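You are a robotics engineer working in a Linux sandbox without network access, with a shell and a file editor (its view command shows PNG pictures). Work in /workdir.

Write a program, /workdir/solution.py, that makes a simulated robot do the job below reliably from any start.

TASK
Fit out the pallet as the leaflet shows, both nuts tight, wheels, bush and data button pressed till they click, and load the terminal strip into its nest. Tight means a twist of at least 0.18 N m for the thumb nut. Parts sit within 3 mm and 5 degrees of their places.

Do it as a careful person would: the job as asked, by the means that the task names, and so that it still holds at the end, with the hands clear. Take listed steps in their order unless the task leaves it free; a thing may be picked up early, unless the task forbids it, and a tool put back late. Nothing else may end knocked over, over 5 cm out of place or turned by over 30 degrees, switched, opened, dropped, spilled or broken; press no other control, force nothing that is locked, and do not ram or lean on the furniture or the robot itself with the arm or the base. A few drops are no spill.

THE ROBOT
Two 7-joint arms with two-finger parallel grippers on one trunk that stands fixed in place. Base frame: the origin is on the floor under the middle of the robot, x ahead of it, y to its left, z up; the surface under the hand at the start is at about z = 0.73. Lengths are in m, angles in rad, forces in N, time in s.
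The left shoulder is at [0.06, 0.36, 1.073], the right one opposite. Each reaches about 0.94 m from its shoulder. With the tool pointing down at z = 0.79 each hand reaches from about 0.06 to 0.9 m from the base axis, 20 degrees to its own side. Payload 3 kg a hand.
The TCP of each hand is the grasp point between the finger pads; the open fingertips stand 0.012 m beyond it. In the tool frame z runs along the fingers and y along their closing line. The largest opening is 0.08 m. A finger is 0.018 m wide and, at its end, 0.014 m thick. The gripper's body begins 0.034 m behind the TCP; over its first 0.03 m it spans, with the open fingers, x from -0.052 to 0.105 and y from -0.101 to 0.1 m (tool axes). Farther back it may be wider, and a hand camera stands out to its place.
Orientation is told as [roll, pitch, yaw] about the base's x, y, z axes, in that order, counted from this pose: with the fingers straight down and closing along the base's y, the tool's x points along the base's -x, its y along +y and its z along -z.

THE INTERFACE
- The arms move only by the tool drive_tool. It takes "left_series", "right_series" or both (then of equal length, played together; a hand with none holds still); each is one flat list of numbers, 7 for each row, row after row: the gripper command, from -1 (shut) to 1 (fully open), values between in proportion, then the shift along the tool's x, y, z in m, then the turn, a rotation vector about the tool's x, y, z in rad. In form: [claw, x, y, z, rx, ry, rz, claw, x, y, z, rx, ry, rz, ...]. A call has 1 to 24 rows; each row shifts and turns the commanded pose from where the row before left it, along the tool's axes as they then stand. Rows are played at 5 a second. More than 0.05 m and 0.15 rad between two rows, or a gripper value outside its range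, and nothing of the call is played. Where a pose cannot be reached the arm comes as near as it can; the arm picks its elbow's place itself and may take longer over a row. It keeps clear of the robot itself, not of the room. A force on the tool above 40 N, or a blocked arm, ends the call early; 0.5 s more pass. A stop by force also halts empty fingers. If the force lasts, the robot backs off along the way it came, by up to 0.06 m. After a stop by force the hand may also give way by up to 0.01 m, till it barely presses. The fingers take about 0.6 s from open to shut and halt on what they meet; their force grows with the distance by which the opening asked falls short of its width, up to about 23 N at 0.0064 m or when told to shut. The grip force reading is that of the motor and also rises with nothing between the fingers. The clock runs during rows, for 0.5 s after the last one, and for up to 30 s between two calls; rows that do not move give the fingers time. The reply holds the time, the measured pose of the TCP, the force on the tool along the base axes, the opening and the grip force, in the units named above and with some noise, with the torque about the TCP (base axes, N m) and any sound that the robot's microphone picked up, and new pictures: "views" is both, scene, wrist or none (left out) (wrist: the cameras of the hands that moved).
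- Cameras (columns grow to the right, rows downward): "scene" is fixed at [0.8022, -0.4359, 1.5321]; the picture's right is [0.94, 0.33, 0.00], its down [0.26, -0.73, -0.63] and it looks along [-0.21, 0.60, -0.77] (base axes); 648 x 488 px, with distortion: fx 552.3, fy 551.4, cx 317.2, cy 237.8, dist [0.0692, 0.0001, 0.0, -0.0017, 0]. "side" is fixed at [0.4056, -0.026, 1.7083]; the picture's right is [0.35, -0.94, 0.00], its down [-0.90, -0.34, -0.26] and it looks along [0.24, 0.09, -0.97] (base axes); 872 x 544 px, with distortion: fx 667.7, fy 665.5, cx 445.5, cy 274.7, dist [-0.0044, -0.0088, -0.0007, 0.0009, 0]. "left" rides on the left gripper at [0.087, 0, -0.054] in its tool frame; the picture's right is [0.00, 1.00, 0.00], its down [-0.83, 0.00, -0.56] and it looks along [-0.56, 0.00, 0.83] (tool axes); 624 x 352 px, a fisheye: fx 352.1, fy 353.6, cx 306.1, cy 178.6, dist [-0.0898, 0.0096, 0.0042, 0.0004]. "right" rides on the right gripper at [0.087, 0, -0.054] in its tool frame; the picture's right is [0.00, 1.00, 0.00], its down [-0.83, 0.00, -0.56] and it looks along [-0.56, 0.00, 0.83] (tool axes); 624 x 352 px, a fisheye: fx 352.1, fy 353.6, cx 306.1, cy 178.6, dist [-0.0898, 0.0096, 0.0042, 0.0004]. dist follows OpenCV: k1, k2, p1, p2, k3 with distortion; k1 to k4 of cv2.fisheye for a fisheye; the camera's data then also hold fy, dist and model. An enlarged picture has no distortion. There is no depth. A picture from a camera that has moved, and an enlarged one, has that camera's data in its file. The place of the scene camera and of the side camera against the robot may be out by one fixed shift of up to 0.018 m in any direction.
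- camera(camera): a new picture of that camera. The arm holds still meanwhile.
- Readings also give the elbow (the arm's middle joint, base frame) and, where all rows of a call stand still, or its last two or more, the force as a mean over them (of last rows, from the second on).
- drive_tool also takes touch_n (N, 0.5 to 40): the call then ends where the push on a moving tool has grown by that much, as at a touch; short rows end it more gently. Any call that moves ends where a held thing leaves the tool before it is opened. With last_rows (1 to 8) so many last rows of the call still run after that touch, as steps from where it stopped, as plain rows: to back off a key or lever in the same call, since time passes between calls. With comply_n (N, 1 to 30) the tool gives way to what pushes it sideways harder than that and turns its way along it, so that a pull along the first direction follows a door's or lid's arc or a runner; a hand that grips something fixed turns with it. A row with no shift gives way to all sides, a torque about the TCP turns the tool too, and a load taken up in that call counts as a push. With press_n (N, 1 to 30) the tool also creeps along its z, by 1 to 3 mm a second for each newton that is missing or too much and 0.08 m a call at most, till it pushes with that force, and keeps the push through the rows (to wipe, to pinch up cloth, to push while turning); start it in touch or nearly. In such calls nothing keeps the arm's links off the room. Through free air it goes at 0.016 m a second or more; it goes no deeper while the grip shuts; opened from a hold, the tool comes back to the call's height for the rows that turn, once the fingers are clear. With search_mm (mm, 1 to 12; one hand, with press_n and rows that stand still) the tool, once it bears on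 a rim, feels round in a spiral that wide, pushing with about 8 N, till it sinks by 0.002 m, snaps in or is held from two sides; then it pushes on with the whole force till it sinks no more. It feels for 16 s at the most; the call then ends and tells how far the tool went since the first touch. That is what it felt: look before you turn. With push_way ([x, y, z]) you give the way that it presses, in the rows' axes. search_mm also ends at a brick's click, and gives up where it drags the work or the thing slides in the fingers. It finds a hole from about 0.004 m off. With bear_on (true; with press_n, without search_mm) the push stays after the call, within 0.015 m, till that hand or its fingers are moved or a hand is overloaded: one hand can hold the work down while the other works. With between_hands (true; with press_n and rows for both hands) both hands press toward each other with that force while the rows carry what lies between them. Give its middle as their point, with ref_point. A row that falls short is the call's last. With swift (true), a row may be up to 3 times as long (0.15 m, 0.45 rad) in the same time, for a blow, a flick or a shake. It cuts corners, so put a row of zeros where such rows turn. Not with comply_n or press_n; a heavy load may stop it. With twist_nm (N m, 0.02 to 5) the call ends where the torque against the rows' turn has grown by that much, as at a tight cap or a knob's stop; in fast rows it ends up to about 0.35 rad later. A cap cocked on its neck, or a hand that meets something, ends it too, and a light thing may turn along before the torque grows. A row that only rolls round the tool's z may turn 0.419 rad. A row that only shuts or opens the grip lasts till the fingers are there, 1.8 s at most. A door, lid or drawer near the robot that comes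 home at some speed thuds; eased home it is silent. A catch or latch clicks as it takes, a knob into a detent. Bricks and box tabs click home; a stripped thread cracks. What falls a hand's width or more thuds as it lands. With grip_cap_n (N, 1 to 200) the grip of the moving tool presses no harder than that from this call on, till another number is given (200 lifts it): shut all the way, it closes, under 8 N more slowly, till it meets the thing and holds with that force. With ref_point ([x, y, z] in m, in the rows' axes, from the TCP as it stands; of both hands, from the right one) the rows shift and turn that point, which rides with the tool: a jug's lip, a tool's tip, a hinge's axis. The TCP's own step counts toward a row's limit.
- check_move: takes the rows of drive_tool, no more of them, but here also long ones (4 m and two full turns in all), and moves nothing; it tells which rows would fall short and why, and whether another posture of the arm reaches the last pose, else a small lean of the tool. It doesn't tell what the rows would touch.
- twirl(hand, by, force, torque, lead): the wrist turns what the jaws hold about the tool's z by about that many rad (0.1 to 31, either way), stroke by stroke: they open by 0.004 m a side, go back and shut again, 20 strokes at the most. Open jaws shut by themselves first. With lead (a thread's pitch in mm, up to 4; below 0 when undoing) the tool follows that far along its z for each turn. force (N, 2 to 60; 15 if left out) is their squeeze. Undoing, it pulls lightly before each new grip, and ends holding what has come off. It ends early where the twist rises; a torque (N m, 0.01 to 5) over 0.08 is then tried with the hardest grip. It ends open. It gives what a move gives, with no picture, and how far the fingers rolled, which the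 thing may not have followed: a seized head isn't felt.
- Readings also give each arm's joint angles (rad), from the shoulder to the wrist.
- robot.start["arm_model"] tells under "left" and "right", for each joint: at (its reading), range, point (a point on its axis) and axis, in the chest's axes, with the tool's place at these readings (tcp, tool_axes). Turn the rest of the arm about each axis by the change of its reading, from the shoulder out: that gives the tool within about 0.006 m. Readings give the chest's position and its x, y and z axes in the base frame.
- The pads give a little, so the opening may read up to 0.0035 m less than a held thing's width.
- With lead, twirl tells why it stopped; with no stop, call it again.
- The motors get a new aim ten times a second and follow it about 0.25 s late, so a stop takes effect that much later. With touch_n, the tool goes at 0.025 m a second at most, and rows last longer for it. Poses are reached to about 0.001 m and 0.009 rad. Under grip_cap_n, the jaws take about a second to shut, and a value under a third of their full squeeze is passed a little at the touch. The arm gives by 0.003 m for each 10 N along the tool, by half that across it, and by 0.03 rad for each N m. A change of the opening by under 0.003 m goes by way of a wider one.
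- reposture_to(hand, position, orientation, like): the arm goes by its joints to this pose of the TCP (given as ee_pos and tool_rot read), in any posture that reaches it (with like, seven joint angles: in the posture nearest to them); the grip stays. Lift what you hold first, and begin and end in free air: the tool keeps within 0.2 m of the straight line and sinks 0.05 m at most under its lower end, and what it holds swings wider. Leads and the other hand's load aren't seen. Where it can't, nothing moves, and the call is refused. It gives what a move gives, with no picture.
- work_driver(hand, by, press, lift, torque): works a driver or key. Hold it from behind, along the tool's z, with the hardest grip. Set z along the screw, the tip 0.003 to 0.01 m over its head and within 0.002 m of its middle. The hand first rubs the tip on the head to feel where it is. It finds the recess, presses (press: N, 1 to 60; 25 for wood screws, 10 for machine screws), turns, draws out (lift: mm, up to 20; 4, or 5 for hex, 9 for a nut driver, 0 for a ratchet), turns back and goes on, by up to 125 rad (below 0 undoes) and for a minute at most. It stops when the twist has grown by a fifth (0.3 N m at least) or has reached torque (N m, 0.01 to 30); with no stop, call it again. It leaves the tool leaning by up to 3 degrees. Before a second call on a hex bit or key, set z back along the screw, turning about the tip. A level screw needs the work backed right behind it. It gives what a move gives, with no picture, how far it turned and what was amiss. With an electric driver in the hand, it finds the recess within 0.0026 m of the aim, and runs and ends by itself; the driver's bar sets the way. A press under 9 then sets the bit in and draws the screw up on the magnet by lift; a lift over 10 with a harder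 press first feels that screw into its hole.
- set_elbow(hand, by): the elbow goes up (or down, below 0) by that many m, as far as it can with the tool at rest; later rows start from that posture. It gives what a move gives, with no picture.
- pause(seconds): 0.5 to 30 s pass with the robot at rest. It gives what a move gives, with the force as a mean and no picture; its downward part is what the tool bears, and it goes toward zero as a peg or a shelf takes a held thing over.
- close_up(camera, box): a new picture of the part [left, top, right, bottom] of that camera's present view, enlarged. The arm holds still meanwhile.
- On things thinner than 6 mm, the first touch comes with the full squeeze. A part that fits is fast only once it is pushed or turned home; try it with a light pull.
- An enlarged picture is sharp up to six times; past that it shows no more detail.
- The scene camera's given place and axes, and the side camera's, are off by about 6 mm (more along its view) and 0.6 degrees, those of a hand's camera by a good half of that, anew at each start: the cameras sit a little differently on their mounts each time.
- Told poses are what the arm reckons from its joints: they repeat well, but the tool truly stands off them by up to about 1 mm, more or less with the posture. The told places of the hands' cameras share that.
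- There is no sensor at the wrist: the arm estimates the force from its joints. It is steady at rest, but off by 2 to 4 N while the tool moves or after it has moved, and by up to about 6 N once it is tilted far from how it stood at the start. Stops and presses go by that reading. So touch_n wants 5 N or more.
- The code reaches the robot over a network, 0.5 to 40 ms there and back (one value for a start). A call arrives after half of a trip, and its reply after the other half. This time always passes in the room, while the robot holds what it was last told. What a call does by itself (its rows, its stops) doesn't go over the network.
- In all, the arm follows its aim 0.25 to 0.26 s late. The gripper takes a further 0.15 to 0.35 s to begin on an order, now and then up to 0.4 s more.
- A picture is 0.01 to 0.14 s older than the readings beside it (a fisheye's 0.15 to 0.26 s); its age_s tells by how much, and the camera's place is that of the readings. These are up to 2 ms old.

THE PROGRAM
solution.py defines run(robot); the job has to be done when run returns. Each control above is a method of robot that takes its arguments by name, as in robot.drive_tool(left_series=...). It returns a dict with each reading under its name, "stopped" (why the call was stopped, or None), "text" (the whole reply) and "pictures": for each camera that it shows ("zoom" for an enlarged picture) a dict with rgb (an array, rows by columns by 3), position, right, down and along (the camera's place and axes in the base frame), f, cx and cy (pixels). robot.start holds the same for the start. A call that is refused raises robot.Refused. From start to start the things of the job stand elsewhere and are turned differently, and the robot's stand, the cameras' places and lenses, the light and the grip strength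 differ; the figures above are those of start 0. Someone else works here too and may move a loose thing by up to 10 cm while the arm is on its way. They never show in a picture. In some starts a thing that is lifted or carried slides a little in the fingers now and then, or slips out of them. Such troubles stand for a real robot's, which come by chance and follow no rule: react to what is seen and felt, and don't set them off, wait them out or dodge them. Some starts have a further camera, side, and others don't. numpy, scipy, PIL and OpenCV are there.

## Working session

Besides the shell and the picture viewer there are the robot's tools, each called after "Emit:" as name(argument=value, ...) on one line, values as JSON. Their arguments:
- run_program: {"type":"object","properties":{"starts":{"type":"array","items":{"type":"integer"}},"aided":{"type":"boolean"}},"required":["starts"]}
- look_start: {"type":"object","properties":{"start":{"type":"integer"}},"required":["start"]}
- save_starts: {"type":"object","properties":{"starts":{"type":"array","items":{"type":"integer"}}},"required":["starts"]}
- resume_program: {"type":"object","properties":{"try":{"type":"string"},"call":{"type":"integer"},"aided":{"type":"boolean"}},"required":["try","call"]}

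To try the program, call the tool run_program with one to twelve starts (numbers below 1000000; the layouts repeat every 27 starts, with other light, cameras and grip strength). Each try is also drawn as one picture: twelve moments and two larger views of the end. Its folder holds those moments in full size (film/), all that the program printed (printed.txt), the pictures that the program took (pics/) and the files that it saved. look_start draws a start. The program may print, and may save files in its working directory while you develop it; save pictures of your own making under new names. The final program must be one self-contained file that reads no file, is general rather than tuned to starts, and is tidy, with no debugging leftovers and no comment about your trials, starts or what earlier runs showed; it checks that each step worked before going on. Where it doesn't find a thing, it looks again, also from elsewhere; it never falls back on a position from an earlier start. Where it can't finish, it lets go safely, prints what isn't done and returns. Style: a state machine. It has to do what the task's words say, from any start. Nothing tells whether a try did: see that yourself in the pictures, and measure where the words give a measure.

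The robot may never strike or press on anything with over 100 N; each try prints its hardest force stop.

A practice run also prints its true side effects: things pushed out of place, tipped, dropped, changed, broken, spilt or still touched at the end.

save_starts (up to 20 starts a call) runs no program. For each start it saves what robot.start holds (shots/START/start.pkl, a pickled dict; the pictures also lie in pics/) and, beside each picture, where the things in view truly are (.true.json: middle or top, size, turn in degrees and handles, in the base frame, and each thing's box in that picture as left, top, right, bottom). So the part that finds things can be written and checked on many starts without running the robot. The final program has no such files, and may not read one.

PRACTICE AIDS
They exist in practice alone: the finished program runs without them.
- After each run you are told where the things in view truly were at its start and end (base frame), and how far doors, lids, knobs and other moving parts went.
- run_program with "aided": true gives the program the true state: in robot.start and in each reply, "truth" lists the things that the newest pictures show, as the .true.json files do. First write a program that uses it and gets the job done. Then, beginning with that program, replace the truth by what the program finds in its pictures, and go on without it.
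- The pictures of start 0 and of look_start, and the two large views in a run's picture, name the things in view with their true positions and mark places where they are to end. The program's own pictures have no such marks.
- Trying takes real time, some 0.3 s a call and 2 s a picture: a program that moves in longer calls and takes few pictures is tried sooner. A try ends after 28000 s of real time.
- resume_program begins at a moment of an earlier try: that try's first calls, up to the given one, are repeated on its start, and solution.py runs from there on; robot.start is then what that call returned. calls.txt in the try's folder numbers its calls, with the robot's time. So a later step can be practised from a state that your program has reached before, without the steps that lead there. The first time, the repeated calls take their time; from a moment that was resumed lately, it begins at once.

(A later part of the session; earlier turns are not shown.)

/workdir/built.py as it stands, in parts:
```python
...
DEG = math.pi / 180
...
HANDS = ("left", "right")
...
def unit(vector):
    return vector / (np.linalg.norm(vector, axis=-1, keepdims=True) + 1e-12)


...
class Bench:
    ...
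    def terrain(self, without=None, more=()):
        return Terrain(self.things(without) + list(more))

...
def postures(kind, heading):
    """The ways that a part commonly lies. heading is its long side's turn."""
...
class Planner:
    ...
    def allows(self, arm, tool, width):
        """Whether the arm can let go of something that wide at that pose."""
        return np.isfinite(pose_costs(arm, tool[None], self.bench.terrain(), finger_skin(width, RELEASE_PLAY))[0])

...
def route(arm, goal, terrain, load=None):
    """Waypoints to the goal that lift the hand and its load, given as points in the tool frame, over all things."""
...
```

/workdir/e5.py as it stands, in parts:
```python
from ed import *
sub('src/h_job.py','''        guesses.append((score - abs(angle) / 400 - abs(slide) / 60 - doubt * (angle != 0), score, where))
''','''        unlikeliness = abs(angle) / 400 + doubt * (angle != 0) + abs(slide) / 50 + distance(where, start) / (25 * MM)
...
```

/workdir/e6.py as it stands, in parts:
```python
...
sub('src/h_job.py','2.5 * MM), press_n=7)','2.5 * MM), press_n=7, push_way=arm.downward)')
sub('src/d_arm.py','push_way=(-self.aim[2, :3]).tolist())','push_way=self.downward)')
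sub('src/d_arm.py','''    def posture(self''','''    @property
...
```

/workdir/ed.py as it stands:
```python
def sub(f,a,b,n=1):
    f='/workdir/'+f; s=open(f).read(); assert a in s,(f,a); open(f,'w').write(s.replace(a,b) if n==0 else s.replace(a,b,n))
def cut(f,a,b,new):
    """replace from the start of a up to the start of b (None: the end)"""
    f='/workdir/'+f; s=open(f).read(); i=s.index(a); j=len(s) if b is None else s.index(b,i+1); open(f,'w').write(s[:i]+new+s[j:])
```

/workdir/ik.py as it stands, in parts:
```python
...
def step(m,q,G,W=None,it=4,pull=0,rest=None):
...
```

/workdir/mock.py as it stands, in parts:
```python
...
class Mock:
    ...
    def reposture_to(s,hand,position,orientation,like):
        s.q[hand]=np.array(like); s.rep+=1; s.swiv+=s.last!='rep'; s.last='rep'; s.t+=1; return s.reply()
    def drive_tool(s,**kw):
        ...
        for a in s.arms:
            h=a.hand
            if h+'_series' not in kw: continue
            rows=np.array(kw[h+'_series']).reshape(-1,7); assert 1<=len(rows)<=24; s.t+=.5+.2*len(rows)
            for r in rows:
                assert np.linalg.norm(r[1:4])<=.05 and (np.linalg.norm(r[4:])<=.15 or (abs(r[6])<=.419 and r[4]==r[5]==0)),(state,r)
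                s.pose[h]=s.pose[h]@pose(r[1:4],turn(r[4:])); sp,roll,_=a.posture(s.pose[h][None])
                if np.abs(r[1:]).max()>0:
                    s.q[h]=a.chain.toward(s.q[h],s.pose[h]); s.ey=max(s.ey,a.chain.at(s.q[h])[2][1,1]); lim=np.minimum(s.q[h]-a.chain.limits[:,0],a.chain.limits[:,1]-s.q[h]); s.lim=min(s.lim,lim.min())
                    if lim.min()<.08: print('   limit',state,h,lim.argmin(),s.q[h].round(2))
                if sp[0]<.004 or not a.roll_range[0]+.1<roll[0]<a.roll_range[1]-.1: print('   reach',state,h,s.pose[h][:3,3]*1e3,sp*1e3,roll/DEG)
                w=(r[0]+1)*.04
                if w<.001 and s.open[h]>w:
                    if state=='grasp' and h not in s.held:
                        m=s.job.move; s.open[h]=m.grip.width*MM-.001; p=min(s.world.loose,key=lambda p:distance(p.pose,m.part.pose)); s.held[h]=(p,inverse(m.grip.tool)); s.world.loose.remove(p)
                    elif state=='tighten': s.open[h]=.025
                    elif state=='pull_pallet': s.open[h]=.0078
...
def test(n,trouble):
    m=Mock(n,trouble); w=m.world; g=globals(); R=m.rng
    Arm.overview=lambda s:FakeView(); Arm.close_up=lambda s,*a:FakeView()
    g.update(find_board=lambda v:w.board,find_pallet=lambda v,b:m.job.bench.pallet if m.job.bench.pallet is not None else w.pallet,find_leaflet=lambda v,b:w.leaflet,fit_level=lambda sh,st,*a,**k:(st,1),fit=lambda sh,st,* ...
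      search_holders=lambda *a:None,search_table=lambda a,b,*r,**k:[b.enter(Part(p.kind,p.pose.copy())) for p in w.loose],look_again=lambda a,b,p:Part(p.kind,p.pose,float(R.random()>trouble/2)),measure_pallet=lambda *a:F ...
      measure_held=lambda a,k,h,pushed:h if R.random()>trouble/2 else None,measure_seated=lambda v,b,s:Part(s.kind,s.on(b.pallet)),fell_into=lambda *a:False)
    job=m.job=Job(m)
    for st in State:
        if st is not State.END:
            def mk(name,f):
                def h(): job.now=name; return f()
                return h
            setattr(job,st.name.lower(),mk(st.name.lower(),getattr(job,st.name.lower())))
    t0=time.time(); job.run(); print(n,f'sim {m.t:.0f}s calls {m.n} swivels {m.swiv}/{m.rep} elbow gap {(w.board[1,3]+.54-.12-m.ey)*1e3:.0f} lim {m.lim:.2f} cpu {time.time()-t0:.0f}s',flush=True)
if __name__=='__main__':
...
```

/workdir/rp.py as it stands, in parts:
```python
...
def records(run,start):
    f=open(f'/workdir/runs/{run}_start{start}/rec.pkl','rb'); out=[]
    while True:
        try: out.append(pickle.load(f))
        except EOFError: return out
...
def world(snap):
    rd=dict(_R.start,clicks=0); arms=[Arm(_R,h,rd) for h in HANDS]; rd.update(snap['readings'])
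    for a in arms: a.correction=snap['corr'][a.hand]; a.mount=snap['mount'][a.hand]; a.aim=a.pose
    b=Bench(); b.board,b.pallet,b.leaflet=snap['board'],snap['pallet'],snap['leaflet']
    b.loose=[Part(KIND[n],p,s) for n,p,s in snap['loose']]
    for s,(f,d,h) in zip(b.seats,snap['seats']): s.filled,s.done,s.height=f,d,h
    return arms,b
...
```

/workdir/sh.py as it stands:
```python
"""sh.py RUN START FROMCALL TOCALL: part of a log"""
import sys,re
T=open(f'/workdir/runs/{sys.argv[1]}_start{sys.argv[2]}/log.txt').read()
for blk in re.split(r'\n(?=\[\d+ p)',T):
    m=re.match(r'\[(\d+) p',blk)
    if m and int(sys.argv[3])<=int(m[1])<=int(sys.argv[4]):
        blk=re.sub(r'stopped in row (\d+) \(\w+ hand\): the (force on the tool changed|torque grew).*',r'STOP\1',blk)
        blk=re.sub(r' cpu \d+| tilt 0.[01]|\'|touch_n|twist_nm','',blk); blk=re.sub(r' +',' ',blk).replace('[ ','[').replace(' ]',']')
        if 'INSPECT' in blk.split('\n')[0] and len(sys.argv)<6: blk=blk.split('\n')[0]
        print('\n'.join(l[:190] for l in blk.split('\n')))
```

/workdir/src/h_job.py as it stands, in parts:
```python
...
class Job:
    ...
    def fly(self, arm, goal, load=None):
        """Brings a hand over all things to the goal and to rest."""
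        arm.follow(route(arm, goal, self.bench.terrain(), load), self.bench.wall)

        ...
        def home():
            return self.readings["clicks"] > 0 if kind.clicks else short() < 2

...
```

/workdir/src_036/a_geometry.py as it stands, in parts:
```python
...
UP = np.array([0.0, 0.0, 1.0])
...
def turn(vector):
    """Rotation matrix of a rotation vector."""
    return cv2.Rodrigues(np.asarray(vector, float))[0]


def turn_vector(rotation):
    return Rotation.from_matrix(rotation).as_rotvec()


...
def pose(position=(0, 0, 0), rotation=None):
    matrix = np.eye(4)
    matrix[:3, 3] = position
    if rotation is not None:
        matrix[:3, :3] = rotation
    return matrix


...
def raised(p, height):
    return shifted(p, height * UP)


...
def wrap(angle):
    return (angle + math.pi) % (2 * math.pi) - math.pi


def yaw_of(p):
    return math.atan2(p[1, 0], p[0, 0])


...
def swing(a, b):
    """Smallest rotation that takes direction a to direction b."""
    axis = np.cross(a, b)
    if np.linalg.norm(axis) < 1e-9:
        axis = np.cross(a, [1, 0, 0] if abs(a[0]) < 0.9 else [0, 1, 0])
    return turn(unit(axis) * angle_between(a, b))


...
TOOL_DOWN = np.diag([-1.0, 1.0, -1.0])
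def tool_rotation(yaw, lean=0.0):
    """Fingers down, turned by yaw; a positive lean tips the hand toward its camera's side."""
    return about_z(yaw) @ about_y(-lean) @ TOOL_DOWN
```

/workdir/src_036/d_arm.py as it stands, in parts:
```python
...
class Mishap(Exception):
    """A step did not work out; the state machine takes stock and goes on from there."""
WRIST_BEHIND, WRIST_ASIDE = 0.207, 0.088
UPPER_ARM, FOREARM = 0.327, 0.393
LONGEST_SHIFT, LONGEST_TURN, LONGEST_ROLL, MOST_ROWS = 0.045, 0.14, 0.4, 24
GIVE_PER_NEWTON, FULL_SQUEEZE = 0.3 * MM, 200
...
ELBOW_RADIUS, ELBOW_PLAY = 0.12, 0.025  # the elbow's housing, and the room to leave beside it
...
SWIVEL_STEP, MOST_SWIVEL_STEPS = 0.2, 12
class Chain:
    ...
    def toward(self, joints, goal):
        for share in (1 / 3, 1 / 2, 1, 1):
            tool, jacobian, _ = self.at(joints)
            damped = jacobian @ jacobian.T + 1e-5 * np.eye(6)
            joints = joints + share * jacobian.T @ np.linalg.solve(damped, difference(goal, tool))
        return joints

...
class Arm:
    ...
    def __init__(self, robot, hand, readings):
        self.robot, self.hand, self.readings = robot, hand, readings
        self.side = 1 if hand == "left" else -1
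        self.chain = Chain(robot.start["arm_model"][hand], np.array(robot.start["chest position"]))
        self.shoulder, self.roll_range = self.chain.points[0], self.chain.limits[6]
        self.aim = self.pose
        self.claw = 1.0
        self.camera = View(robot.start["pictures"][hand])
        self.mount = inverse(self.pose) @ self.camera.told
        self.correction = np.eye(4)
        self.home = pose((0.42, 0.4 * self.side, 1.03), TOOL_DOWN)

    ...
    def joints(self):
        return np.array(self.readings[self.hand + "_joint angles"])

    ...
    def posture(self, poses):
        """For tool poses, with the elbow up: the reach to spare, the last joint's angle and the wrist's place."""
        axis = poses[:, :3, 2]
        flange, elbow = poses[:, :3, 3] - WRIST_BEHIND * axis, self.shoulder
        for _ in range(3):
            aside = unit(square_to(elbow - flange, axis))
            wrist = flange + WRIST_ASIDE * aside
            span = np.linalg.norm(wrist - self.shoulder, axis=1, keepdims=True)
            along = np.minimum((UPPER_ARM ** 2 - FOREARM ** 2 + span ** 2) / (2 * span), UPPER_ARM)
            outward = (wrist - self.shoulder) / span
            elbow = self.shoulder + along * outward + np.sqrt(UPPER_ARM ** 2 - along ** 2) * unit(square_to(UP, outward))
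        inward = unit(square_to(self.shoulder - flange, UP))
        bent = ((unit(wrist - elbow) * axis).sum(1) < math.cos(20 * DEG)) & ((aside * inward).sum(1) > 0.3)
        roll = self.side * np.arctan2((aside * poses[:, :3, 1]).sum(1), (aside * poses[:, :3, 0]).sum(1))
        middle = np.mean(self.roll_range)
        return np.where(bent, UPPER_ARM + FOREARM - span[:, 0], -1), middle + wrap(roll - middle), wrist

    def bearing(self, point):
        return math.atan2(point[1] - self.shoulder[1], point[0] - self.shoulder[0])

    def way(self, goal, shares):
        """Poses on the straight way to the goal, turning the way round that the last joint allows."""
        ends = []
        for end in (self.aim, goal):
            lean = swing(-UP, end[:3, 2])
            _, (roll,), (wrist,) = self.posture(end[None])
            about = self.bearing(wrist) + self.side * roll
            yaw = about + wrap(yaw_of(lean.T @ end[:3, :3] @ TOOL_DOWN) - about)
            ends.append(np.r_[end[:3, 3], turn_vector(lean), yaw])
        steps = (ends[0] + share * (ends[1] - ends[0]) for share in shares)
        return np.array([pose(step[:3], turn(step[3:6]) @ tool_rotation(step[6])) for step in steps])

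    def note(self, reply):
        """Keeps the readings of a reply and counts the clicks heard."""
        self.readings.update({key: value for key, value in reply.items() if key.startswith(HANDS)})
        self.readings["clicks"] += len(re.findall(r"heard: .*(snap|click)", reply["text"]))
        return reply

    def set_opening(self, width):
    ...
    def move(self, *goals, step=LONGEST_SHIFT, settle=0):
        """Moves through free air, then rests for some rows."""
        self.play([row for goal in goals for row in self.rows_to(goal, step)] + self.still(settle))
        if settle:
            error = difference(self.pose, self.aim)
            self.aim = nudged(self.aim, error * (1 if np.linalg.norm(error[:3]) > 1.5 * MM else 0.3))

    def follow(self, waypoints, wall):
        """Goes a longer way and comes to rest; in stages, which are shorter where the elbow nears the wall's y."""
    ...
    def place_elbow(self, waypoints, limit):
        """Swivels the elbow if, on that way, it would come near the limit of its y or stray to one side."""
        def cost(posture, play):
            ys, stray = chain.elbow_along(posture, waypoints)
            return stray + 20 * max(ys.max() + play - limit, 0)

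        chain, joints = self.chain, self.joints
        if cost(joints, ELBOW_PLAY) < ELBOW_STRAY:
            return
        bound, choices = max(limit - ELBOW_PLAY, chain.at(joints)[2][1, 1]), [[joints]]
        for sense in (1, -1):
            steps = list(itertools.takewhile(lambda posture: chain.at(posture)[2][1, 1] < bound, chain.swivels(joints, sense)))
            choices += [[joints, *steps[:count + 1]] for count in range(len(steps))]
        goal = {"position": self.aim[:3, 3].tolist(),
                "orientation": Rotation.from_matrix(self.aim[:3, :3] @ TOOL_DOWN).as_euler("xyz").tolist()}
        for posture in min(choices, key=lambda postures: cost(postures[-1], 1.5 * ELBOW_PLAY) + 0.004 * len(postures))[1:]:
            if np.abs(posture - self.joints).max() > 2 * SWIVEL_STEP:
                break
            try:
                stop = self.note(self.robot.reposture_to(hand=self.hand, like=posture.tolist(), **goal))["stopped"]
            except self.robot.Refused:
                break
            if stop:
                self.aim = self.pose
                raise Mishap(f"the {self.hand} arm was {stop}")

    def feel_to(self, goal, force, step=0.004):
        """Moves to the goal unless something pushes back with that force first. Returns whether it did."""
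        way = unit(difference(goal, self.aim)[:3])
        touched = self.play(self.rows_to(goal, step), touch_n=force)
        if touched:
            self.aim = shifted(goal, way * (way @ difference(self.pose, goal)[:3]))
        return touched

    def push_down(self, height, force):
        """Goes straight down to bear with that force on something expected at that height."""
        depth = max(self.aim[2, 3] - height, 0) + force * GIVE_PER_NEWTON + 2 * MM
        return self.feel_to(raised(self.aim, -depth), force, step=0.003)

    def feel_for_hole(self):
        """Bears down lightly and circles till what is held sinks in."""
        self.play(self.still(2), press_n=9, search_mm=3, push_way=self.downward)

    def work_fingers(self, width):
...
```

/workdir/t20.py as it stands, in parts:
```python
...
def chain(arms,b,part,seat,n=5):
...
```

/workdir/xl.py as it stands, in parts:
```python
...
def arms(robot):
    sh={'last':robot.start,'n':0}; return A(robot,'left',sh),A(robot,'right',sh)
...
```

```bash
cd /workdir && python - <<'E'
from ed import *
cut('src/d_arm.py','    def way(self, goal, shares):','    def note(self, reply):','''    def way(self, goal, shares):
        """Poses on the straight way to the goal, turning the way round that the last joint allows.
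        Midway the tool leans less if the wrist would otherwise come straight and bend over backward."""
        def poses(uprighting):
            leans = steps[:, 3:6] * (1 - uprighting * np.sin(math.pi * shares))[:, None]
            return np.array([pose(step[:3], turn(lean) @ tool_rotation(step[6])) for step, lean in zip(steps, leans)])

        ends = []
        for end in (self.aim, goal):
            lean = swing(-UP, end[:3, 2])
            _, (roll,), (wrist,) = self.posture(end[None])
            about = self.bearing(wrist) + self.side * roll
            yaw = about + wrap(yaw_of(lean.T @ end[:3, :3] @ TOOL_DOWN) - about)
            ends.append(np.r_[end[:3, 3], turn_vector(lean), yaw])
        steps = ends[0] + np.outer(shares, ends[1] - ends[0])
        return min(map(poses, (0, 0.6, 1)), key=lambda choice: (self.posture(choice)[0] == NO_REACH).sum())

''')
sub('src/d_arm.py','np.where(bent, UPPER_ARM + FOREARM - span[:, 0], -1)','np.where(bent, UPPER_ARM + FOREARM - span[:, 0], NO_REACH)')
sub('src/d_arm.py','UPPER_ARM, FOREARM = 0.327, 0.393\n','UPPER_ARM, FOREARM, NO_REACH = 0.327, 0.393, -1\n')
cut('src/d_arm.py','        goal = {"position": self.aim','    def feel_to(','''        for posture in min(choices, key=lambda postures: cost(postures[-1], 1.5 * ELBOW_PLAY) + 0.004 * len(postures))[1:]:
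            if np.abs(posture - self.joints).max() > 2 * SWIVEL_STEP or not self.reposture(self.aim, posture):
                break

    def reposture(self, goal, like):
        """Goes by the joints to the goal, in the posture nearest to that one. Returns whether there is such a way."""
        orientation = Rotation.from_matrix(goal[:3, :3] @ TOOL_DOWN).as_euler("xyz")
        try:
            reply = self.robot.reposture_to(hand=self.hand, position=goal[:3, 3].tolist(), orientation=orientation.tolist(),
                                            like=like.tolist())
        except self.robot.Refused:
            return False
        stop = self.note(reply)["stopped"]
        self.aim = self.pose if stop else goal
        if stop:
            raise Mishap(f"the {self.hand} arm was {stop}")
        return True

    def unwind(self):
        """Rises and takes up the first posture again, if the wrist is bent backward or a joint is at its end."""
        low, high = self.chain.limits.T
        if self.joints[5] > 0 and np.minimum(self.joints - low, high - self.joints)[[0, 1, 2, 4, 6]].min() > 0.1:
            return
        with suppress(Mishap):
            self.move(raised(self.aim, max(self.home[2, 3] - 0.05 - self.aim[2, 3], 0)), settle=2)
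        self.reposture(self.home, self.chain.toward(self.first_posture, self.home))

''')
sub('src/d_arm.py','        self.aim = self.pose\n        self.claw','        self.aim, self.first_posture = self.pose, self.joints\n        self.claw')
sub('src/h_job.py','        arm.follow(route(','        arm.unwind()\n        arm.follow(route(')
E
sed -n 1,30p src/a_geometry.py; cat t31.py | head -40; cat rp.py
```

```text
import itertools
import math
import re
from dataclasses import dataclass
from enum import Enum, auto
from functools import cache, cached_property, lru_cache

import cv2
import numpy as np
from scipy.ndimage import gaussian_filter1d
from scipy.optimize import linear_sum_assignment
from scipy.spatial.transform import Rotation

MM = 0.001
DEG = math.pi / 180
UP = np.array([0.0, 0.0, 1.0])
HANDS = ("left", "right")


# ---------------------------------------------------------------- rigid poses

def turn(vector):
    """Rotation matrix of a rotation vector."""
    return cv2.Rodrigues(np.asarray(vector, float))[0]


def turn_vector(rotation):
    return Rotation.from_matrix(rotation).as_rotvec()


from rp import *
R=records('035',327)
name,snap,args,res=[r for r in R if r[0]=='identify' and r[1]['pics']==65][0]
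w=res[1][0][1]; arms,b=world(snap); b.loose=[p for p in b.loose if p.kind is not NEST]
for a in arms: a.aim=a.home
for roll in ():
  part=Part(NEST,w@pose(rotation=about_y(roll*DEG))); b.loose.append(part); pl=Planner(arms,b); seat=b.open_seats(NEST)[0]
  t=time.time(); m=pl.fetching(part,seat); print(P(part.pose),m and desc(m),m and f'play {m.play} slant {np.degrees(np.arcsin(m.pick[2,1])):.0f}',f'{time.time()-t:.0f}s')
  if not m: t=time.time(); m=pl.freeing(part); print(' freeing',m and (desc(m) if isinstance(m,Move) else ('drag',m.shift)),f'{time.time()-t:.0f}s')
  b.loose.remove(part)
# upside-down wheel on each post
R=records('035',322)
name,snap,args,res=[r for r in R if r[0]=='look_again' and r[1]['pics']==178][0]
for i in range(4):
  arms,b=world(snap); b.loose=[p for p in b.loose if p.kind is not WHEEL]; pl=Planner(arms,b)
  for a in arms: a.aim=a.home
  seats=[s for s in b.seats if s.kind is WHEEL]
  for s in seats: s.fill(True)
  seat=seats[i]; seat.clear(); part=Part(WHEEL,seat.on(b.pallet)@END_OVER_END); b.loose.append(part)
  for step in range(5):
    t=time.time(); m=pl.fetching(part,seat) or pl.freeing(part); print(i,P(part.pose),m and desc(m),f'{time.time()-t:.0f}s')
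    if not m or m.seat: break
    part.pose=righted(WHEEL,levelled(m.target),m.target[:3,2]); part.pose[2,3]=BOARD_TOP-(WHEEL.shape.skin@part.pose[:3,:3].T)[:,2].min()
"""replay helpers: records(run,start) -> list of (name, snap, args, result); world(snap) -> arms, bench; view_at(...)"""
import dev,glob,json,time,sys,pickle; exec(dev.load('z'))
np.set_printoptions(precision=1,suppress=True,linewidth=200)
KIND={k.name:k for k in LEAFLET_ORDER}
def P(p): return f"{p[:3,3]*1e3} tilt {angle_between(p[:3,2],UP)/DEG:.0f} yaw {yaw_of(p)/DEG:.0f}"
def records(run,start):
    f=open(f'/workdir/runs/{run}_start{start}/rec.pkl','rb'); out=[]
    while True:
        try: out.append(pickle.load(f))
        except EOFError: return out
class _R:
    start=pickle.load(open('/workdir/shots/0/start.pkl','rb'))
def world(snap):
    rd=dict(_R.start,clicks=0); arms=[Arm(_R,h,rd) for h in HANDS]; rd.update(snap['readings'])
    for a in arms: a.correction=snap['corr'][a.hand]; a.mount=snap['mount'][a.hand]; a.aim=a.pose
    b=Bench(); b.board,b.pallet,b.leaflet=snap['board'],snap['pallet'],snap['leaflet']
    b.loose=[Part(KIND[n],p,s) for n,p,s in snap['loose']]
    for s,(f,d,h) in zip(b.seats,snap['seats']): s.filled,s.done,s.height=f,d,h
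    return arms,b
def picture(run,start,p):
    fs=[f for f in sorted(glob.glob(f'/workdir/runs/{run}_start{start}/pics/*.png'),key=lambda f:int(f.split('/')[-1].split('_')[0])) if '/000_' not in f]
    pic=json.load(open(fs[p-1][:-3]+'json')); pic['rgb']=cv2.imread(fs[p-1])[:,:,::-1].copy(); return pic
def view_at(run,start,p,arms,screens=()):
    pic=picture(run,start,p); a=min(arms,key=lambda a:np.linalg.norm((a.pose@a.mount)[:3,3]-pic['position']))
    return a.view_of(pic,screens)
def desc(m):
    ln=lambda p:angle_between(p[:3,2],-UP)/DEG
    return f"{m.arm.hand[0].upper()}->{'seat' if m.seat else P(m.target)} c{m.cost:.1f} w{m.grip.width:.0f} lean {ln(m.pick):.0f}/{ln(m.target@m.grip.tool):.0f}"
```

```bash
cd /workdir && python - <<'E'
from ed import *
sub('src/d_arm.py','self.chain.toward(self.first_posture, self.home)','self.chain.zero')
sub('src/d_arm.py','        self.aim, self.first_posture = self.pose, self.joints\n','        self.aim = self.pose\n')
sub('src/a_geometry.py','from dataclasses','from contextlib import suppress\nfrom dataclasses')
E
cat > t39.py <<'E'
from rp import *
np.set_printoptions(precision=2,suppress=True,linewidth=200)
def load(d):
    f=open(d+'/mov.pkl','rb'); recs=[]
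    while True:
        try: recs.append((pickle.load(f),pickle.load(f)))
        except EOFError: break
    return recs
recs=load('runs/036_start334'); R=records('036',334); arms,b=world(R[-1][1]); a=arms[1]
(h,q0,aim,_),_=recs[167]; goal=recs[168][0][3][-1]; a.aim=aim
print(a.posture(np.array([aim,goal]))[:2])
q=q0
for w in route(a,goal,b.terrain()):
    q=a.chain.toward(q,w); print(q,w[:3,2],a.posture(w[None])[0])
E
OMP_NUM_THREADS=1 python t39.py
```

```text
(array([ 0.15, -1.  ]), array([-0.89, -2.04]))
[ 0.54  0.77  0.1   1.77 -1.19  1.05 -0.71] [ 0.45 -0.62 -0.64] [0.16]
[ 0.41  0.71  0.15  1.84 -1.1   0.85 -0.74] [ 0.37 -0.47 -0.8 ] [0.17]
[ 0.29  0.69  0.22  1.89 -0.97  0.7  -0.81] [ 0.28 -0.32 -0.9 ] [0.19]
[ 0.17  0.68  0.29  1.92 -0.83  0.62 -0.9 ] [ 0.2  -0.19 -0.96] [0.19]
[ 0.08  0.69  0.36  1.93 -0.71  0.59 -0.97] [ 0.12 -0.1  -0.99] [0.19]
[ 0.02  0.7   0.42  1.94 -0.61  0.59 -1.01] [ 0.06 -0.04 -1.  ] [0.19]
[-0.02  0.7   0.44  1.94 -0.55  0.6  -1.01] [ 0.02 -0.01 -1.  ] [0.19]
[-0.03  0.7   0.45  1.95 -0.52  0.61 -0.97] [ 0. -0. -1.] [0.19]
[-0.02  0.69  0.44  1.96 -0.5   0.6  -0.92] [ 0. -0. -1.] [0.2]
[-0.01  0.67  0.42  1.99 -0.51  0.56 -0.84] [ 0.02 -0.   -1.  ] [0.2]
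[ 0.01  0.65  0.39  2.02 -0.52  0.5  -0.76] [ 0.06  0.01 -1.  ] [0.21]
[ 0.03  0.63  0.35  2.07 -0.54  0.41 -0.67] [ 0.1   0.03 -0.99] [0.23]
[ 0.04  0.61  0.31  2.13 -0.56  0.28 -0.59] [ 0.16  0.08 -0.98] [0.24]
[ 0.04  0.61  0.28  2.19 -0.57  0.11 -0.53] [ 0.23  0.16 -0.96] [-1.]
[-0.01  0.63  0.29  2.25 -0.56 -0.08 -0.51] [ 0.29  0.27 -0.92] [-1.]
[-0.13  0.7   0.36  2.28 -0.58 -0.28 -0.51] [ 0.35  0.41 -0.84] [-1.]
[-0.13  0.7   0.36  2.28 -0.58 -0.28 -0.51] [ 0.35  0.41 -0.84] [-1.]
```

```bash
cd /workdir && python sh.py 036 334 418 434 | grep -v identify | cut -c1-200; cat drop.py | head -60
```

```text
[422 p107] 685s CHOOSE
 bush [639.1 -98.4 748.8] tilt 90.0 yaw -144.2 right -> spot [594.4 -131.4 754.6] yaw -30.0 cost 19.6 w 18.0 play 5 lean 50/40
[422 p107] 685s APPROACH
 p108 look_again: 0.91 [0.7 -1.4 0.2] [0. 0. 0.4]
[426 p108] 692s GRASP
 [428] r {: 9} [633.6 -90.3 756.7] F[-0.1 -1.1 -0.1] Tz 0.12 op 28.6 
 [432] PRED right from -280 pred -277 got -300 q [0.3 0.6 0.1 2. -1.3 0.3 -0.1] -> [0.3 0.7 -0.1 2.1 -1.3 -0.4 0.3]
[433 p108] 0s DROP
 MISHAP DROPPED bush 13/15 at [601.1 -127.4 773.] tilt 13.8 yaw -24.0
[433 p108] 704s RECOVER


# ---- practice only: lets parts go on the way, to exercise the recovery
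_rng = np.random.default_rng(); _carry = Job.carry; _grasp = Job.grasp; _recover = Job.recover; _D = dict(fresh=False, n=0, row=0, done=-1, kinds=[])
_P = {'dowel': .12, 'nest': .75, 'thumb nut': .1, 'wheel': .08, 'data button': .2, 'bush': .2, 'flag': .2, 'terminal strip': .45}
def _g(self):
    r = _grasp(self); _D['fresh'] = True; return r
def _c(self):
    fresh, _D['fresh'] = _D['fresh'], False
    m = self.move; arm, kind = m.arm, m.part.kind
    if fresh and kind.name not in _D['kinds'] and _rng.random() < _P[kind.name]:
        _D['kinds'].append(kind.name); _D['row'] = -1
        for o in self.arms:
            if o is not arm: self.park(o)
        way = route(arm, raised(m.target, (kind.travel + 12) * MM) @ inverse(self.held), self.bench.terrain(), apply(self.held, kind.shape.skin))
        k = min(len(way), 1 + int(_rng.random() * (len(way) + 1))) if _rng.random() < .4 else max(1, len(way) - int(_rng.choice([0, 1, 1, 2, 2, 3])))
        arm.follow(way[:k], self.bench.wall); at = arm.pose @ self.held
        arm.set_opening(arm.opening + .009)
        try: arm.play(arm.still(2) + ([] if k == len(way) or _rng.random() < .5 else arm.rows_to(way[k], .02)) + arm.still(3))
        except Mishap: pass
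        self.held = None
        L(f"[{_S['calls']} p{_S['pics']}] 0s DROP\n  MISHAP DROPPED {kind.name} {k}/{len(way)} at {P(at)}")
        raise Mishap('dropped on purpose')
    return _carry(self)
def _r(self):
    done = sum(s.done for s in self.bench.seats)
    _D['row'] = _D['row'] + 1 if done == _D['done'] else min(_D['row'], 0) + 1; _D['done'] = done
    if _D['row'] > 4: return State.GIVE_UP
    return _recover(self)
Job.carry, Job.grasp, Job.recover = _c, _g, _r
_choose = Job.choose; _D['flip'] = _rng.random() < .45
def _ch(self):
    b = self.bench; seat = next((s for s in b.seats if not s.filled), None)
    if _D['flip'] and seat and seat.kind is WHEEL and not b.unfinished() and len(b.open_seats(WHEEL)) <= int(_rng.integers(1, 5)):
        flat = [p for p in b.parts(WHEEL) if p.tilt < 5 * DEG]
        if flat:
            flat[0].pose = flat[0].pose @ END_OVER_END; _D['flip'] = False; _D['kinds'].append('wheel'); L('  MISHAP DROPPED belief flipped', P(flat[0].pose))
    return _choose(self)
Job.choose = _ch
```

```bash
cd /workdir && cat >> t39.py <<'E'
g=recs[168][0][3]; 
for k in (1,1.5,2):
  goal=g[-1].copy(); goal[:3,:3]=turn(turn_vector(g[-1][:3,:3]@g[-2][:3,:3].T)*k)@goal[:3,:3]; a.aim=aim
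  print(k,goal[:3,2],a.posture(np.array([aim,goal]))[:2]); q=q0
  if k==2:
   for w in route(a,goal,b.terrain()):
    q=a.chain.toward(q,w); print(q,w[:3,2],a.posture(w[None])[0])
E
OMP_NUM_THREADS=1 python t39.py | tail -n +19
```

```text
1 [ 0.34  0.48 -0.81] (array([ 0.15, -1.  ]), array([-0.89, -2.1 ]))
1.5 [ 0.34  0.52 -0.78] (array([ 0.15, -1.  ]), array([-0.89, -2.12]))
2 [ 0.34  0.56 -0.76] (array([0.15, 0.25]), array([-0.89, -2.13]))
[ 0.54  0.77  0.1   1.77 -1.19  1.05 -0.71] [ 0.45 -0.62 -0.64] [0.16]
[ 0.42  0.71  0.15  1.84 -1.11  0.85 -0.73] [ 0.38 -0.47 -0.8 ] [0.17]
[ 0.3   0.69  0.21  1.89 -0.99  0.7  -0.78] [ 0.3  -0.32 -0.9 ] [0.19]
[ 0.19  0.68  0.28  1.92 -0.85  0.61 -0.86] [ 0.21 -0.2  -0.96] [0.19]
[ 0.1   0.69  0.35  1.94 -0.73  0.58 -0.93] [ 0.14 -0.11 -0.98] [0.19]
[ 0.03  0.7   0.4   1.94 -0.63  0.58 -0.96] [ 0.08 -0.05 -1.  ] [0.19]
[-0.01  0.7   0.43  1.94 -0.56  0.59 -0.96] [ 0.04 -0.02 -1.  ] [0.19]
[-0.02  0.7   0.44  1.94 -0.52  0.6  -0.93] [ 0.01 -0.   -1.  ] [0.19]
[-0.02  0.69  0.44  1.95 -0.5   0.6  -0.88] [ 0.  0. -1.] [0.19]
[-0.01  0.68  0.42  1.97 -0.49  0.58 -0.81] [ 0.01  0.   -1.  ] [0.2]
[ 0.    0.66  0.4   2.   -0.49  0.53 -0.73] [ 0.03  0.01 -1.  ] [0.21]
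[ 0.01  0.64  0.37  2.05 -0.5   0.45 -0.65] [ 0.07  0.03 -1.  ] [0.22]
[ 0.01  0.63  0.35  2.1  -0.5   0.34 -0.58] [ 0.12  0.08 -0.99] [0.23]
[-0.01  0.62  0.35  2.16 -0.49  0.19 -0.54] [ 0.17  0.16 -0.97] [0.25]
[-0.09  0.64  0.39  2.22 -0.46  0.02 -0.53] [ 0.23  0.27 -0.94] [-1.]
[-0.24  0.72  0.5   2.27 -0.46 -0.15 -0.56] [ 0.29  0.4  -0.87] [-1.]
[-0.46  0.87  0.65  2.29 -0.54 -0.29 -0.59] [ 0.34  0.56 -0.76] [0.25]
[-0.46  0.87  0.65  2.29 -0.54 -0.29 -0.59] [ 0.34  0.56 -0.76] [0.25]
```

```bash
cd /workdir && python - <<'E'
from ed import *
cut('src/d_arm.py','        Midway the tool leans less','        ends = []','''        Midway the tool leans toward the shoulder if the wrist would otherwise come straight and bend over backward."""
        def poses(detour):
            inward = unit(np.cross(self.shoulder - steps[:, :3], UP))
            leans = steps[:, 3:6] + detour * DEG * np.sqrt(shares * (1 - shares) * 4)[:, None] * inward
            return np.array([pose(step[:3], turn(lean) @ tool_rotation(step[6])) for step, lean in zip(steps, leans)])

''')
sub('src/d_arm.py','min(map(poses, (0, 0.6, 1)), key=lambda choice: (self.posture(choice)[0] == NO_REACH).sum())','min(map(poses, (0, 12, 24, 36)), key=lambda choice: (self.posture(choice)[0] < 0).sum())')
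sub('src/d_arm.py','span[:, 0], NO_REACH)','span[:, 0], -1)')
sub('src/d_arm.py','UPPER_ARM, FOREARM, NO_REACH = 0.327, 0.393, -1\n','UPPER_ARM, FOREARM = 0.327, 0.393\n')
E
OMP_NUM_THREADS=1 python t39.py | tail -n 22
```

```text
[-0.2   0.71  0.48  2.31 -0.25 -0.27 -0.83] [ 0.35  0.41 -0.84] [-1.]
1 [ 0.34  0.48 -0.81] (array([ 0.15, -1.  ]), array([-0.89, -2.1 ]))
1.5 [ 0.34  0.52 -0.78] (array([ 0.15, -1.  ]), array([-0.89, -2.12]))
2 [ 0.34  0.56 -0.76] (array([0.15, 0.25]), array([-0.89, -2.13]))
[ 0.54  0.77  0.1   1.77 -1.19  1.05 -0.71] [ 0.45 -0.62 -0.64] [0.16]
[ 0.49  0.79  0.15  1.7  -1.01  1.13 -0.84] [ 0.29 -0.64 -0.71] [0.14]
[ 0.45  0.79  0.17  1.7  -0.94  1.1  -0.84] [ 0.23 -0.61 -0.76] [0.14]
[ 0.4   0.77  0.19  1.72 -0.88  1.06 -0.82] [ 0.18 -0.56 -0.81] [0.14]
[ 0.36  0.75  0.21  1.74 -0.83  1.01 -0.8 ] [ 0.14 -0.5  -0.85] [0.15]
[ 0.32  0.73  0.23  1.78 -0.78  0.95 -0.77] [ 0.11 -0.44 -0.89] [0.16]
[ 0.28  0.71  0.25  1.82 -0.73  0.88 -0.74] [ 0.09 -0.37 -0.92] [0.16]
[ 0.23  0.69  0.26  1.86 -0.68  0.8  -0.72] [ 0.07 -0.3  -0.95] [0.17]
[ 0.18  0.68  0.29  1.9  -0.63  0.72 -0.7 ] [ 0.06 -0.22 -0.97] [0.18]
[ 0.13  0.66  0.31  1.95 -0.58  0.64 -0.69] [ 0.05 -0.14 -0.99] [0.19]
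[ 0.08  0.65  0.34  2.   -0.53  0.55 -0.68] [ 0.05 -0.05 -1.  ] [0.2]
[ 0.01  0.64  0.37  2.04 -0.47  0.46 -0.68] [ 0.06  0.04 -1.  ] [0.22]
[-0.06  0.65  0.42  2.09 -0.41  0.36 -0.69] [ 0.07  0.13 -0.99] [0.23]
[-0.15  0.66  0.48  2.14 -0.35  0.26 -0.71] [ 0.09  0.23 -0.97] [0.24]
[-0.25  0.69  0.56  2.19 -0.3   0.15 -0.73] [ 0.13  0.32 -0.94] [0.24]
[-0.37  0.75  0.65  2.24 -0.27  0.02 -0.76] [ 0.18  0.43 -0.89] [0.25]
[-0.5   0.88  0.72  2.31 -0.32 -0.28 -0.81] [ 0.34  0.56 -0.76] [0.25]
[-0.5   0.89  0.72  2.31 -0.32 -0.28 -0.81] [ 0.34  0.56 -0.76] [0.25]
```

```bash
cd /workdir && python - <<'E'
from ed import *
sub('mock.py',"        s.q[hand]=np.array(like); s.rep+=1;","        a=s.arms[HANDS.index(hand)]; s.pose[hand]=pose(position,Rotation.from_euler('xyz',orientation).as_matrix()@TOOL_DOWN); s.q[hand]=a.chain.toward(np.array(like),s.pose[hand])\n        if np.allclose(like,a.chain.zero): print('   unwind',s.job.now)\n        s.rep+=1;")
sub('mock.py',"s.lim=min(s.lim,lim.min())","s.lim=min(s.lim,lim.min()); s.q6=min(getattr(s,'q6',9),s.q[h][5])")
sub('mock.py',"lim {m.lim:.2f}","lim {m.lim:.2f} q6 {m.q6:.2f}")
E
export OMP_NUM_THREADS=1; (timeout 560 python mock.py 0 0 1 2 3 4 5 6 7 8 9 10 11 12 13 > /tmp/m1.txt 2>&1 &) ; timeout 560 python mock.py 0 14 15 16 17 18 19 20 21 22 23 24 25 26 > /tmp/m2.txt 2>&1; sleep 15; cat /tmp/m1.txt /tmp/m2.txt | grep -v fitted
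```

```text
0 sim 502s calls 293 swivels 3/12 elbow gap 39 lim 0.30 q6 0.24 cpu 6s
1 sim 464s calls 274 swivels 3/11 elbow gap 88 lim 0.33 q6 0.19 cpu 5s
2 sim 488s calls 290 swivels 2/9 elbow gap 122 lim 0.29 q6 0.28 cpu 7s
3 sim 554s calls 318 swivels 6/22 elbow gap 70 lim 0.33 q6 0.30 cpu 7s
4 sim 562s calls 325 swivels 3/13 elbow gap 93 lim 0.33 q6 0.25 cpu 7s
5 sim 546s calls 321 swivels 5/14 elbow gap 95 lim 0.33 q6 0.18 cpu 7s
6 sim 487s calls 293 swivels 2/5 elbow gap 161 lim 0.33 q6 0.23 cpu 5s
7 sim 472s calls 281 swivels 2/7 elbow gap 86 lim 0.33 q6 0.30 cpu 5s
8 sim 565s calls 320 swivels 8/30 elbow gap 63 lim 0.33 q6 0.29 cpu 7s
9 sim 523s calls 306 swivels 3/12 elbow gap 93 lim 0.33 q6 0.22 cpu 6s
10 sim 494s calls 282 swivels 7/23 elbow gap 53 lim 0.33 q6 0.25 cpu 6s
11 sim 484s calls 278 swivels 5/21 elbow gap 35 lim 0.22 q6 0.08 cpu 5s
12 sim 490s calls 281 swivels 5/21 elbow gap 54 lim 0.24 q6 0.17 cpu 5s
13 sim 499s calls 286 swivels 7/26 elbow gap 95 lim 0.30 q6 0.22 cpu 5s
14 sim 496s calls 288 swivels 5/16 elbow gap 49 lim 0.32 q6 0.25 cpu 6s
15 sim 534s calls 314 swivels 4/13 elbow gap 74 lim 0.33 q6 0.14 cpu 6s
16 sim 561s calls 319 swivels 7/27 elbow gap 61 lim 0.31 q6 0.28 cpu 7s
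17 sim 493s calls 280 swivels 7/24 elbow gap 39 lim 0.33 q6 0.20 cpu 5s
18 sim 543s calls 319 swivels 3/10 elbow gap 52 lim 0.33 q6 0.20 cpu 6s
19 sim 435s calls 265 swivels 0/0 elbow gap 187 lim 0.33 q6 0.39 cpu 4s
20 sim 587s calls 328 swivels 9/40 elbow gap 41 lim 0.33 q6 -0.02 cpu 7s
21 sim 543s calls 318 swivels 5/22 elbow gap 115 lim 0.33 q6 0.16 cpu 6s
22 sim 582s calls 329 swivels 8/31 elbow gap 86 lim 0.33 q6 0.25 cpu 7s
23 sim 631s calls 351 swivels 10/46 elbow gap 47 lim 0.33 q6 0.21 cpu 16s
24 sim 526s calls 311 swivels 5/15 elbow gap 74 lim 0.27 q6 0.14 cpu 6s
25 sim 525s calls 306 swivels 6/23 elbow gap 135 lim 0.33 q6 0.15 cpu 5s
26 sim 460s calls 275 swivels 2/6 elbow gap 160 lim 0.33 q6 0.28 cpu 4s
```

```bash
cd /workdir && export OMP_NUM_THREADS=1; cp src/d_arm.py /tmp/d_arm_detour.py; sed -i 's/(0, 12, 24, 36))/(0,))/' src/d_arm.py; (timeout 560 python mock.py 0 0 1 2 3 4 5 6 7 8 9 10 11 12 13 > /tmp/m3.txt 2>&1 &) ; sleep 2; timeout 560 python mock.py 0 14 15 16 17 18 19 20 21 22 23 24 25 26 > /tmp/m4.txt 2>&1; sleep 10; cp /tmp/d_arm_detour.py src/d_arm.py; diff <(cat /tmp/m1.txt /tmp/m2.txt | sed 's/cpu.*//') <(cat /tmp/m3.txt /tmp/m4.txt | sed 's/cpu.*//')
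```

```text
6c6
< 2 sim 488s calls 290 swivels 2/9 elbow gap 122 lim 0.29 q6 0.28 
---
> 2 sim 488s calls 290 swivels 2/9 elbow gap 122 lim 0.29 q6 0.27 
32a33,37
>    reach approach right [ 512. -115.  897.] [-1000.] [-40.]
>    reach approach right [519. -95. 888.] [-1000.] [-40.]
>    reach approach right [525. -75. 878.] [-1000.] [-41.]
>    reach approach right [532. -55. 869.] [-1000.] [-41.]
>    reach approach right [539. -34. 859.] [-1000.] [-43.]
34c39
< 16 sim 561s calls 319 swivels 7/27 elbow gap 61 lim 0.31 q6 0.28 
---
> 16 sim 557s calls 319 swivels 6/24 elbow gap 61 lim 0.26 q6 0.19 
42c47
< 20 sim 587s calls 328 swivels 9/40 elbow gap 41 lim 0.33 q6 -0.02 
---
> 20 sim 580s calls 338 swivels 6/17 elbow gap 41 lim 0.28 q6 0.20 
46c51,58
< 22 sim 582s calls 329 swivels 8/31 elbow gap 86 lim 0.33 q6 0.25 
---
> 22 sim 568s calls 315 swivels 10/41 elbow gap 86 lim 0.23 q6 0.09 
>    reach carry right [693. -11. 815.] [-1000.] [19.]
>    reach carry right [693.  16. 811.] [-1000.] [22.]
>    reach carry right [693.  43. 811.] [-1000.] [30.]
>    reach carry right [692.  70. 811.] [-1000.] [41.]
>    reach carry right [692.  97. 811.] [-1000.] [51.]
>    reach carry right [692. 124. 810.] [-1000.] [57.]
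>    reach carry right [692. 151. 795.] [-1000.] [61.]
48c60
< 23 sim 631s calls 351 swivels 10/46 elbow gap 47 lim 0.33 q6 0.21 
---
> 23 sim 641s calls 360 swivels 9/40 elbow gap 47 lim 0.32 q6 0.03 
```

```bash
cd /workdir && python lg.py 036 335 340 | fold -w 200; python sh.py 036 335 60 140 | grep -v "identify\|measure_pallet" | cut -c1-170 | head -90
```

```text
start335 gf ['36.3'] SURV dowL <<65 DROP: DROPPED dowel 4/6 at [743.1  67.  818.2] tilt 0.2 yaw -89.8>> RECO INSP SURV dowL(35/55) <<101 APPROACH: the dowel is not where it was>> RECO INSP SURV dowL:6
 dowL dowL(55/35) dowL(50/40) dowL <<261 APPROACH: the looks at the dowel do not agree>> RECO INSP SURV dowL(35/55) <<303 APPROACH: the dowel is not where it was>> RECO INSP SURV dowL dowL(37/0) DRAG 
<<448 DRAG: the left arm was stopped in row 3 (left hand): the force on the tool passed its limit at 4>> RECO INSP SURV dowL dowL <<579 APPROACH: the dowel is not where it was>> RECO INSP SURV dowL(40
/20) dowL(55/35) dowL dowL(50/40) <<724 APPROACH: the looks at the dowel do not agree>>
start340 gf ['39.3'] SURV PULL dowL <<98 DROP: DROPPED dowel 3/5 at [759.6 125.3 817. ] tilt 0.3 yaw -105.4>> RECO INSP SURV dowL:6 dowL:6 nesL <<177 DROP: DROPPED nest 7/8 at [749.2  59.9 811.9] tilt
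 0.2 yaw -0.5>> RECO INSP SURV nutL:6 Tt nutR(25/30):6S Tt wheL:6S wheL:6S wheL:6S wheR(26/10):6S butL <<444 DROP: DROPPED data button 9/11 at [774.   30.5 815.8] tilt 0.1 yaw -96.0>> RECO INSP SURV <
<461 SEARCH: not found: data button>> RECO INSP SURV <<545 SEARCH: not found: data button>> RECO INSP SURV <<628 SEARCH: not found: data button>> RECO INSP SURV <<708 SEARCH: not found: data button>> 
RECO INSP SURV <<785 SEARCH: not found: data button>>
[65 p27] 0s DROP
 MISHAP DROPPED dowel 4/6 at [743.1 67. 818.2] tilt 0.2 yaw -89.8
[65 p27] 94s RECOVER
[65 p27] 94s INSPECT
[67 p28] 96s SURVEY
 wheel [694.6 365. 735.8] yaw 0.0 0.99
 wheel [805.5 378.6 735.9] yaw 0.0 0.99
 wheel [695.1 280.7 745.6] yaw 0.0 0.98
 wheel [689.3 229.8 745.8] yaw 0.0 0.98
 thumb nut [635.1 -336.4 739.9] yaw 0.0 0.97
 nest [780.5 216.2 747.5] yaw 0.3 0.95
 bush [615.2 64.3 755.] tilt 1.4 yaw -134.8 0.93
 flag [702.4 -129.5 757.] tilt 0.5 yaw 0.6 0.89
 dowel [630.6 145.6 758.] tilt 0.2 yaw 0.3 0.85
 terminal strip [629.4 -215.6 747.8] tilt 179.9 yaw 171.4 0.84
 data button [760.7 -194.1 753.9] yaw 0.0 0.83
 thumb nut [560.5 -55.8 739.1] tilt 17.4 yaw -89.3 0.81
 board [698.4 9.9 740.] yaw 0.4 pallet [740.5 10.5 757.] yaw 0.3 leaflet [842.5 5.5 730.] yaw 1.5
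[94 p48] 124s SEARCH
 p51 stray_spots: [766.4 24.2]
 wheel [694.6 365. 735.8] yaw 0.0 0.99
 wheel [805.5 378.6 735.9] yaw 0.0 0.99
 wheel [695.1 280.7 745.6] yaw 0.0 0.98
 wheel [689.3 229.8 745.8] yaw 0.0 0.98
 thumb nut [635.1 -336.4 739.9] yaw 0.0 0.97
 nest [780.5 216.2 747.5] yaw 0.3 0.95
 bush [615.2 64.3 755.] tilt 1.4 yaw -134.8 0.93
 dowel [760.9 32.4 761.] tilt 90.0 yaw 24.8 0.92
 flag [702.4 -129.5 757.] tilt 0.5 yaw 0.6 0.89
 dowel [630.6 145.6 758.] tilt 0.2 yaw 0.3 0.85
 terminal strip [629.4 -215.6 747.8] tilt 179.9 yaw 171.4 0.84
 data button [760.7 -194.1 753.9] yaw 0.0 0.83
 thumb nut [560.5 -55.8 739.1] tilt 17.4 yaw -89.3 0.81
[101 p52] 135s CHOOSE
 dowel [760.9 32.4 761.] tilt 90.0 yaw 24.8 left -> (18.5, 30) cost 13.4 w 8.0 play 5 lean 35/55
[101 p52] 135s APPROACH
 [102] ELBOW left [30.5 25.6 126.2] -> [30. 24.3 126.2] dq 0.023 dp [0.6 -1. 0.2] t 137.6 
 [103] ELBOW left [30. 24.3 126.2] -> [29.2 22.8 126.1] dq 0.017 dp [0.6 -0.8 -0.1] t 138.5 
 [104] ELBOW left [29.2 22.8 126.1] -> [28.6 21.6 126.] dq 0.038 dp [0.8 -0.6 0.1] t 139.4 
 [105] ELBOW left [28.6 21.6 126.] -> [27.8 20.1 125.7] dq 0.033 dp [0.6 -0.5 -0.3] t 140.3 
 [106] ELBOW left [27.8 20.1 125.7] -> [27.2 18.9 125.3] dq 0.053 dp [0.5 -0.3 -0.1] t 141.2 
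 [107] ELBOW left [27.2 18.9 125.3] -> [26.4 17.3 124.7] dq 0.049 dp [0.2 -0.8 -0.5] t 142.1 
 p53 look_again: 0.39 [-0.5 0. 0.1] [0. 0. 0.7]
 MISHAP the dowel is not where it was
[109 p53] 145s RECOVER
[109 p53] 145s INSPECT
[117 p54] 164s SURVEY
 [141] ELBOW left [5.8 37.5 139.9] -> [5.4 36.2 140.] dq 0.015 dp [0.2 -0.1 0.] t 191.0 
 [142] ELBOW left [5.4 36.2 140.] -> [5.1 35.2 139.9] dq 0.007 dp [0.3 -0.4 -0.1] t 191.9 
 [143] ELBOW left [5.1 35.2 139.9] -> [4.8 34. 139.9] dq 0.006 dp [0.4 -0. 0.] t 192.9 
 wheel [694.8 364.9 735.9] yaw 0.0 0.99
 wheel [805.8 378.6 735.9] yaw 0.0 0.99
 thumb nut [635.1 -336.2 739.9] yaw 0.0 0.99
 wheel [689.4 229.7 745.9] yaw 0.0 0.98
 wheel [695.1 280.7 745.7] yaw 0.0 0.98
 terminal strip [628.3 -214.8 747.8] yaw -8.8 0.97
 nest [780.4 216. 747.7] yaw 0.3 0.96
 bush [614.5 64.2 754.4] yaw 0.0 0.93
 flag [702.3 -129.9 757.] tilt 0.3 yaw 0.5 0.92
 dowel [630.7 145.3 758.] tilt 0.2 yaw 0.3 0.85
 data button [760.6 -193.8 753.9] yaw 0.0 0.84
 thumb nut [560.4 -56.1 739.] tilt 17.5 yaw -89.5 0.83
 board [698.4 9.9 740.] yaw 0.4 pallet [740.4 10.5 757.1] yaw 0.3 leaflet [842.7 5.6 730.] yaw 1.6
```

```bash
cd /workdir && cat pp.py; python sh.py 036 335 140 460 | grep -E "look_again|MISHAP|dowel \[7[3-9]|DRAG|press_n|touch|\{: " | cut -c1-190 | head -60; python pp.py 036 335 52 53
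```

```text
"""pp.py RUN START p1 p2 ... : sheet of the program's pictures by log number"""
import sys,glob,cv2,numpy as np,dev
fs=[f for f in sorted(glob.glob(f'/workdir/runs/{sys.argv[1]}_start{sys.argv[2]}/pics/*.png'),key=lambda f:int(f.split('/')[-1].split('_')[0])) if '/000_' not in f]
ims=[]
for p in sys.argv[3:]:
    im=cv2.imread(fs[int(p)-1])[:,:,::-1]; s=400/im.shape[0]
    im=cv2.convertScaleAbs(cv2.resize(im,None,fx=s,fy=s,interpolation=cv2.INTER_AREA),alpha=1.3)[:, :520].copy()
    cv2.putText(im,p,(5,20),0,0.7,(255,255,0),2); ims.append(im)
dev.sheet(ims,'/workdir/v/m.png',min(4,len(ims)))
 p127 look_again: 0.85 [-0.8 0. -0.] [-0.1 -0. 0.]
 [234] l {: 9} [628.9 145.6 771.2] F[1.4 -0.1 2.6] Tz -0.16 op 18.1 
 [242] l {: 6} [757.7 -19.6 779.2] F[1.4 1.1 3.1] Tz -0.23 op 6.9 STOP6
 p131 look_again: 0.79 [10.3 8.9 -13.7] [72.8 0.5 21.4]
 p132 look_again: 0.60 [2.8 -4. 0.2] [-0. -0. -0.2]
 p133 look_again: 0.81 [3.2 -11.6 14.] [76.9 0.2 6.2]
 p134 look_again: 0.54 [-1.3 6.6 0.3] [28.3 3.6 1.5]
 MISHAP the looks at the dowel do not agree
 dowel [760.9 32.4 761.2] tilt 90.0 yaw 24.8 0.88
 dowel [760.9 32.4 761.2] tilt 90.0 yaw 24.8 left -> (18.5, 30) cost 14.1 w 8.0 play 5 lean 35/55
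 p162 look_again: 0.40 [0. -0.6 -0.1] [0. 0. 0.8]
 MISHAP the dowel is not where it was
 p242 look_again: 0.53 [-7.6 4.7 -1.9] [-15.2 -8.8 -2.]
 p243 look_again: 0.70 [11.1 14.1 -19.] [0.4 -58.7 34.6]
 DRAG dowel [583.3 322.2 736.8] tilt 90.0 yaw -89.6 left from [583.3 322.2 753.1] tilt 180.0 yaw 135.0 by [21.7 12.5 0.] cost 1.0
[448 p243] 643s DRAG
 [452] l {: 6} [583.8 322.4 752.] F[0.1 0. 2.1] Tz -0.12 op 0.0 STOP9
 [453] l {press_n: 7} [588.1 324.5 752.1] F[-0.3 -0.4 1.7] Tz -0.09 op 0.0 stopped in row 3 (left hand): the force on the tool passed its limit at 40 N (the readings are from after the 
 MISHAP the left arm was stopped in row 3 (left hand): the force on the tool passed its limit at 40 N (the readings are from after the stop); the commanded pose is now the measured one
```

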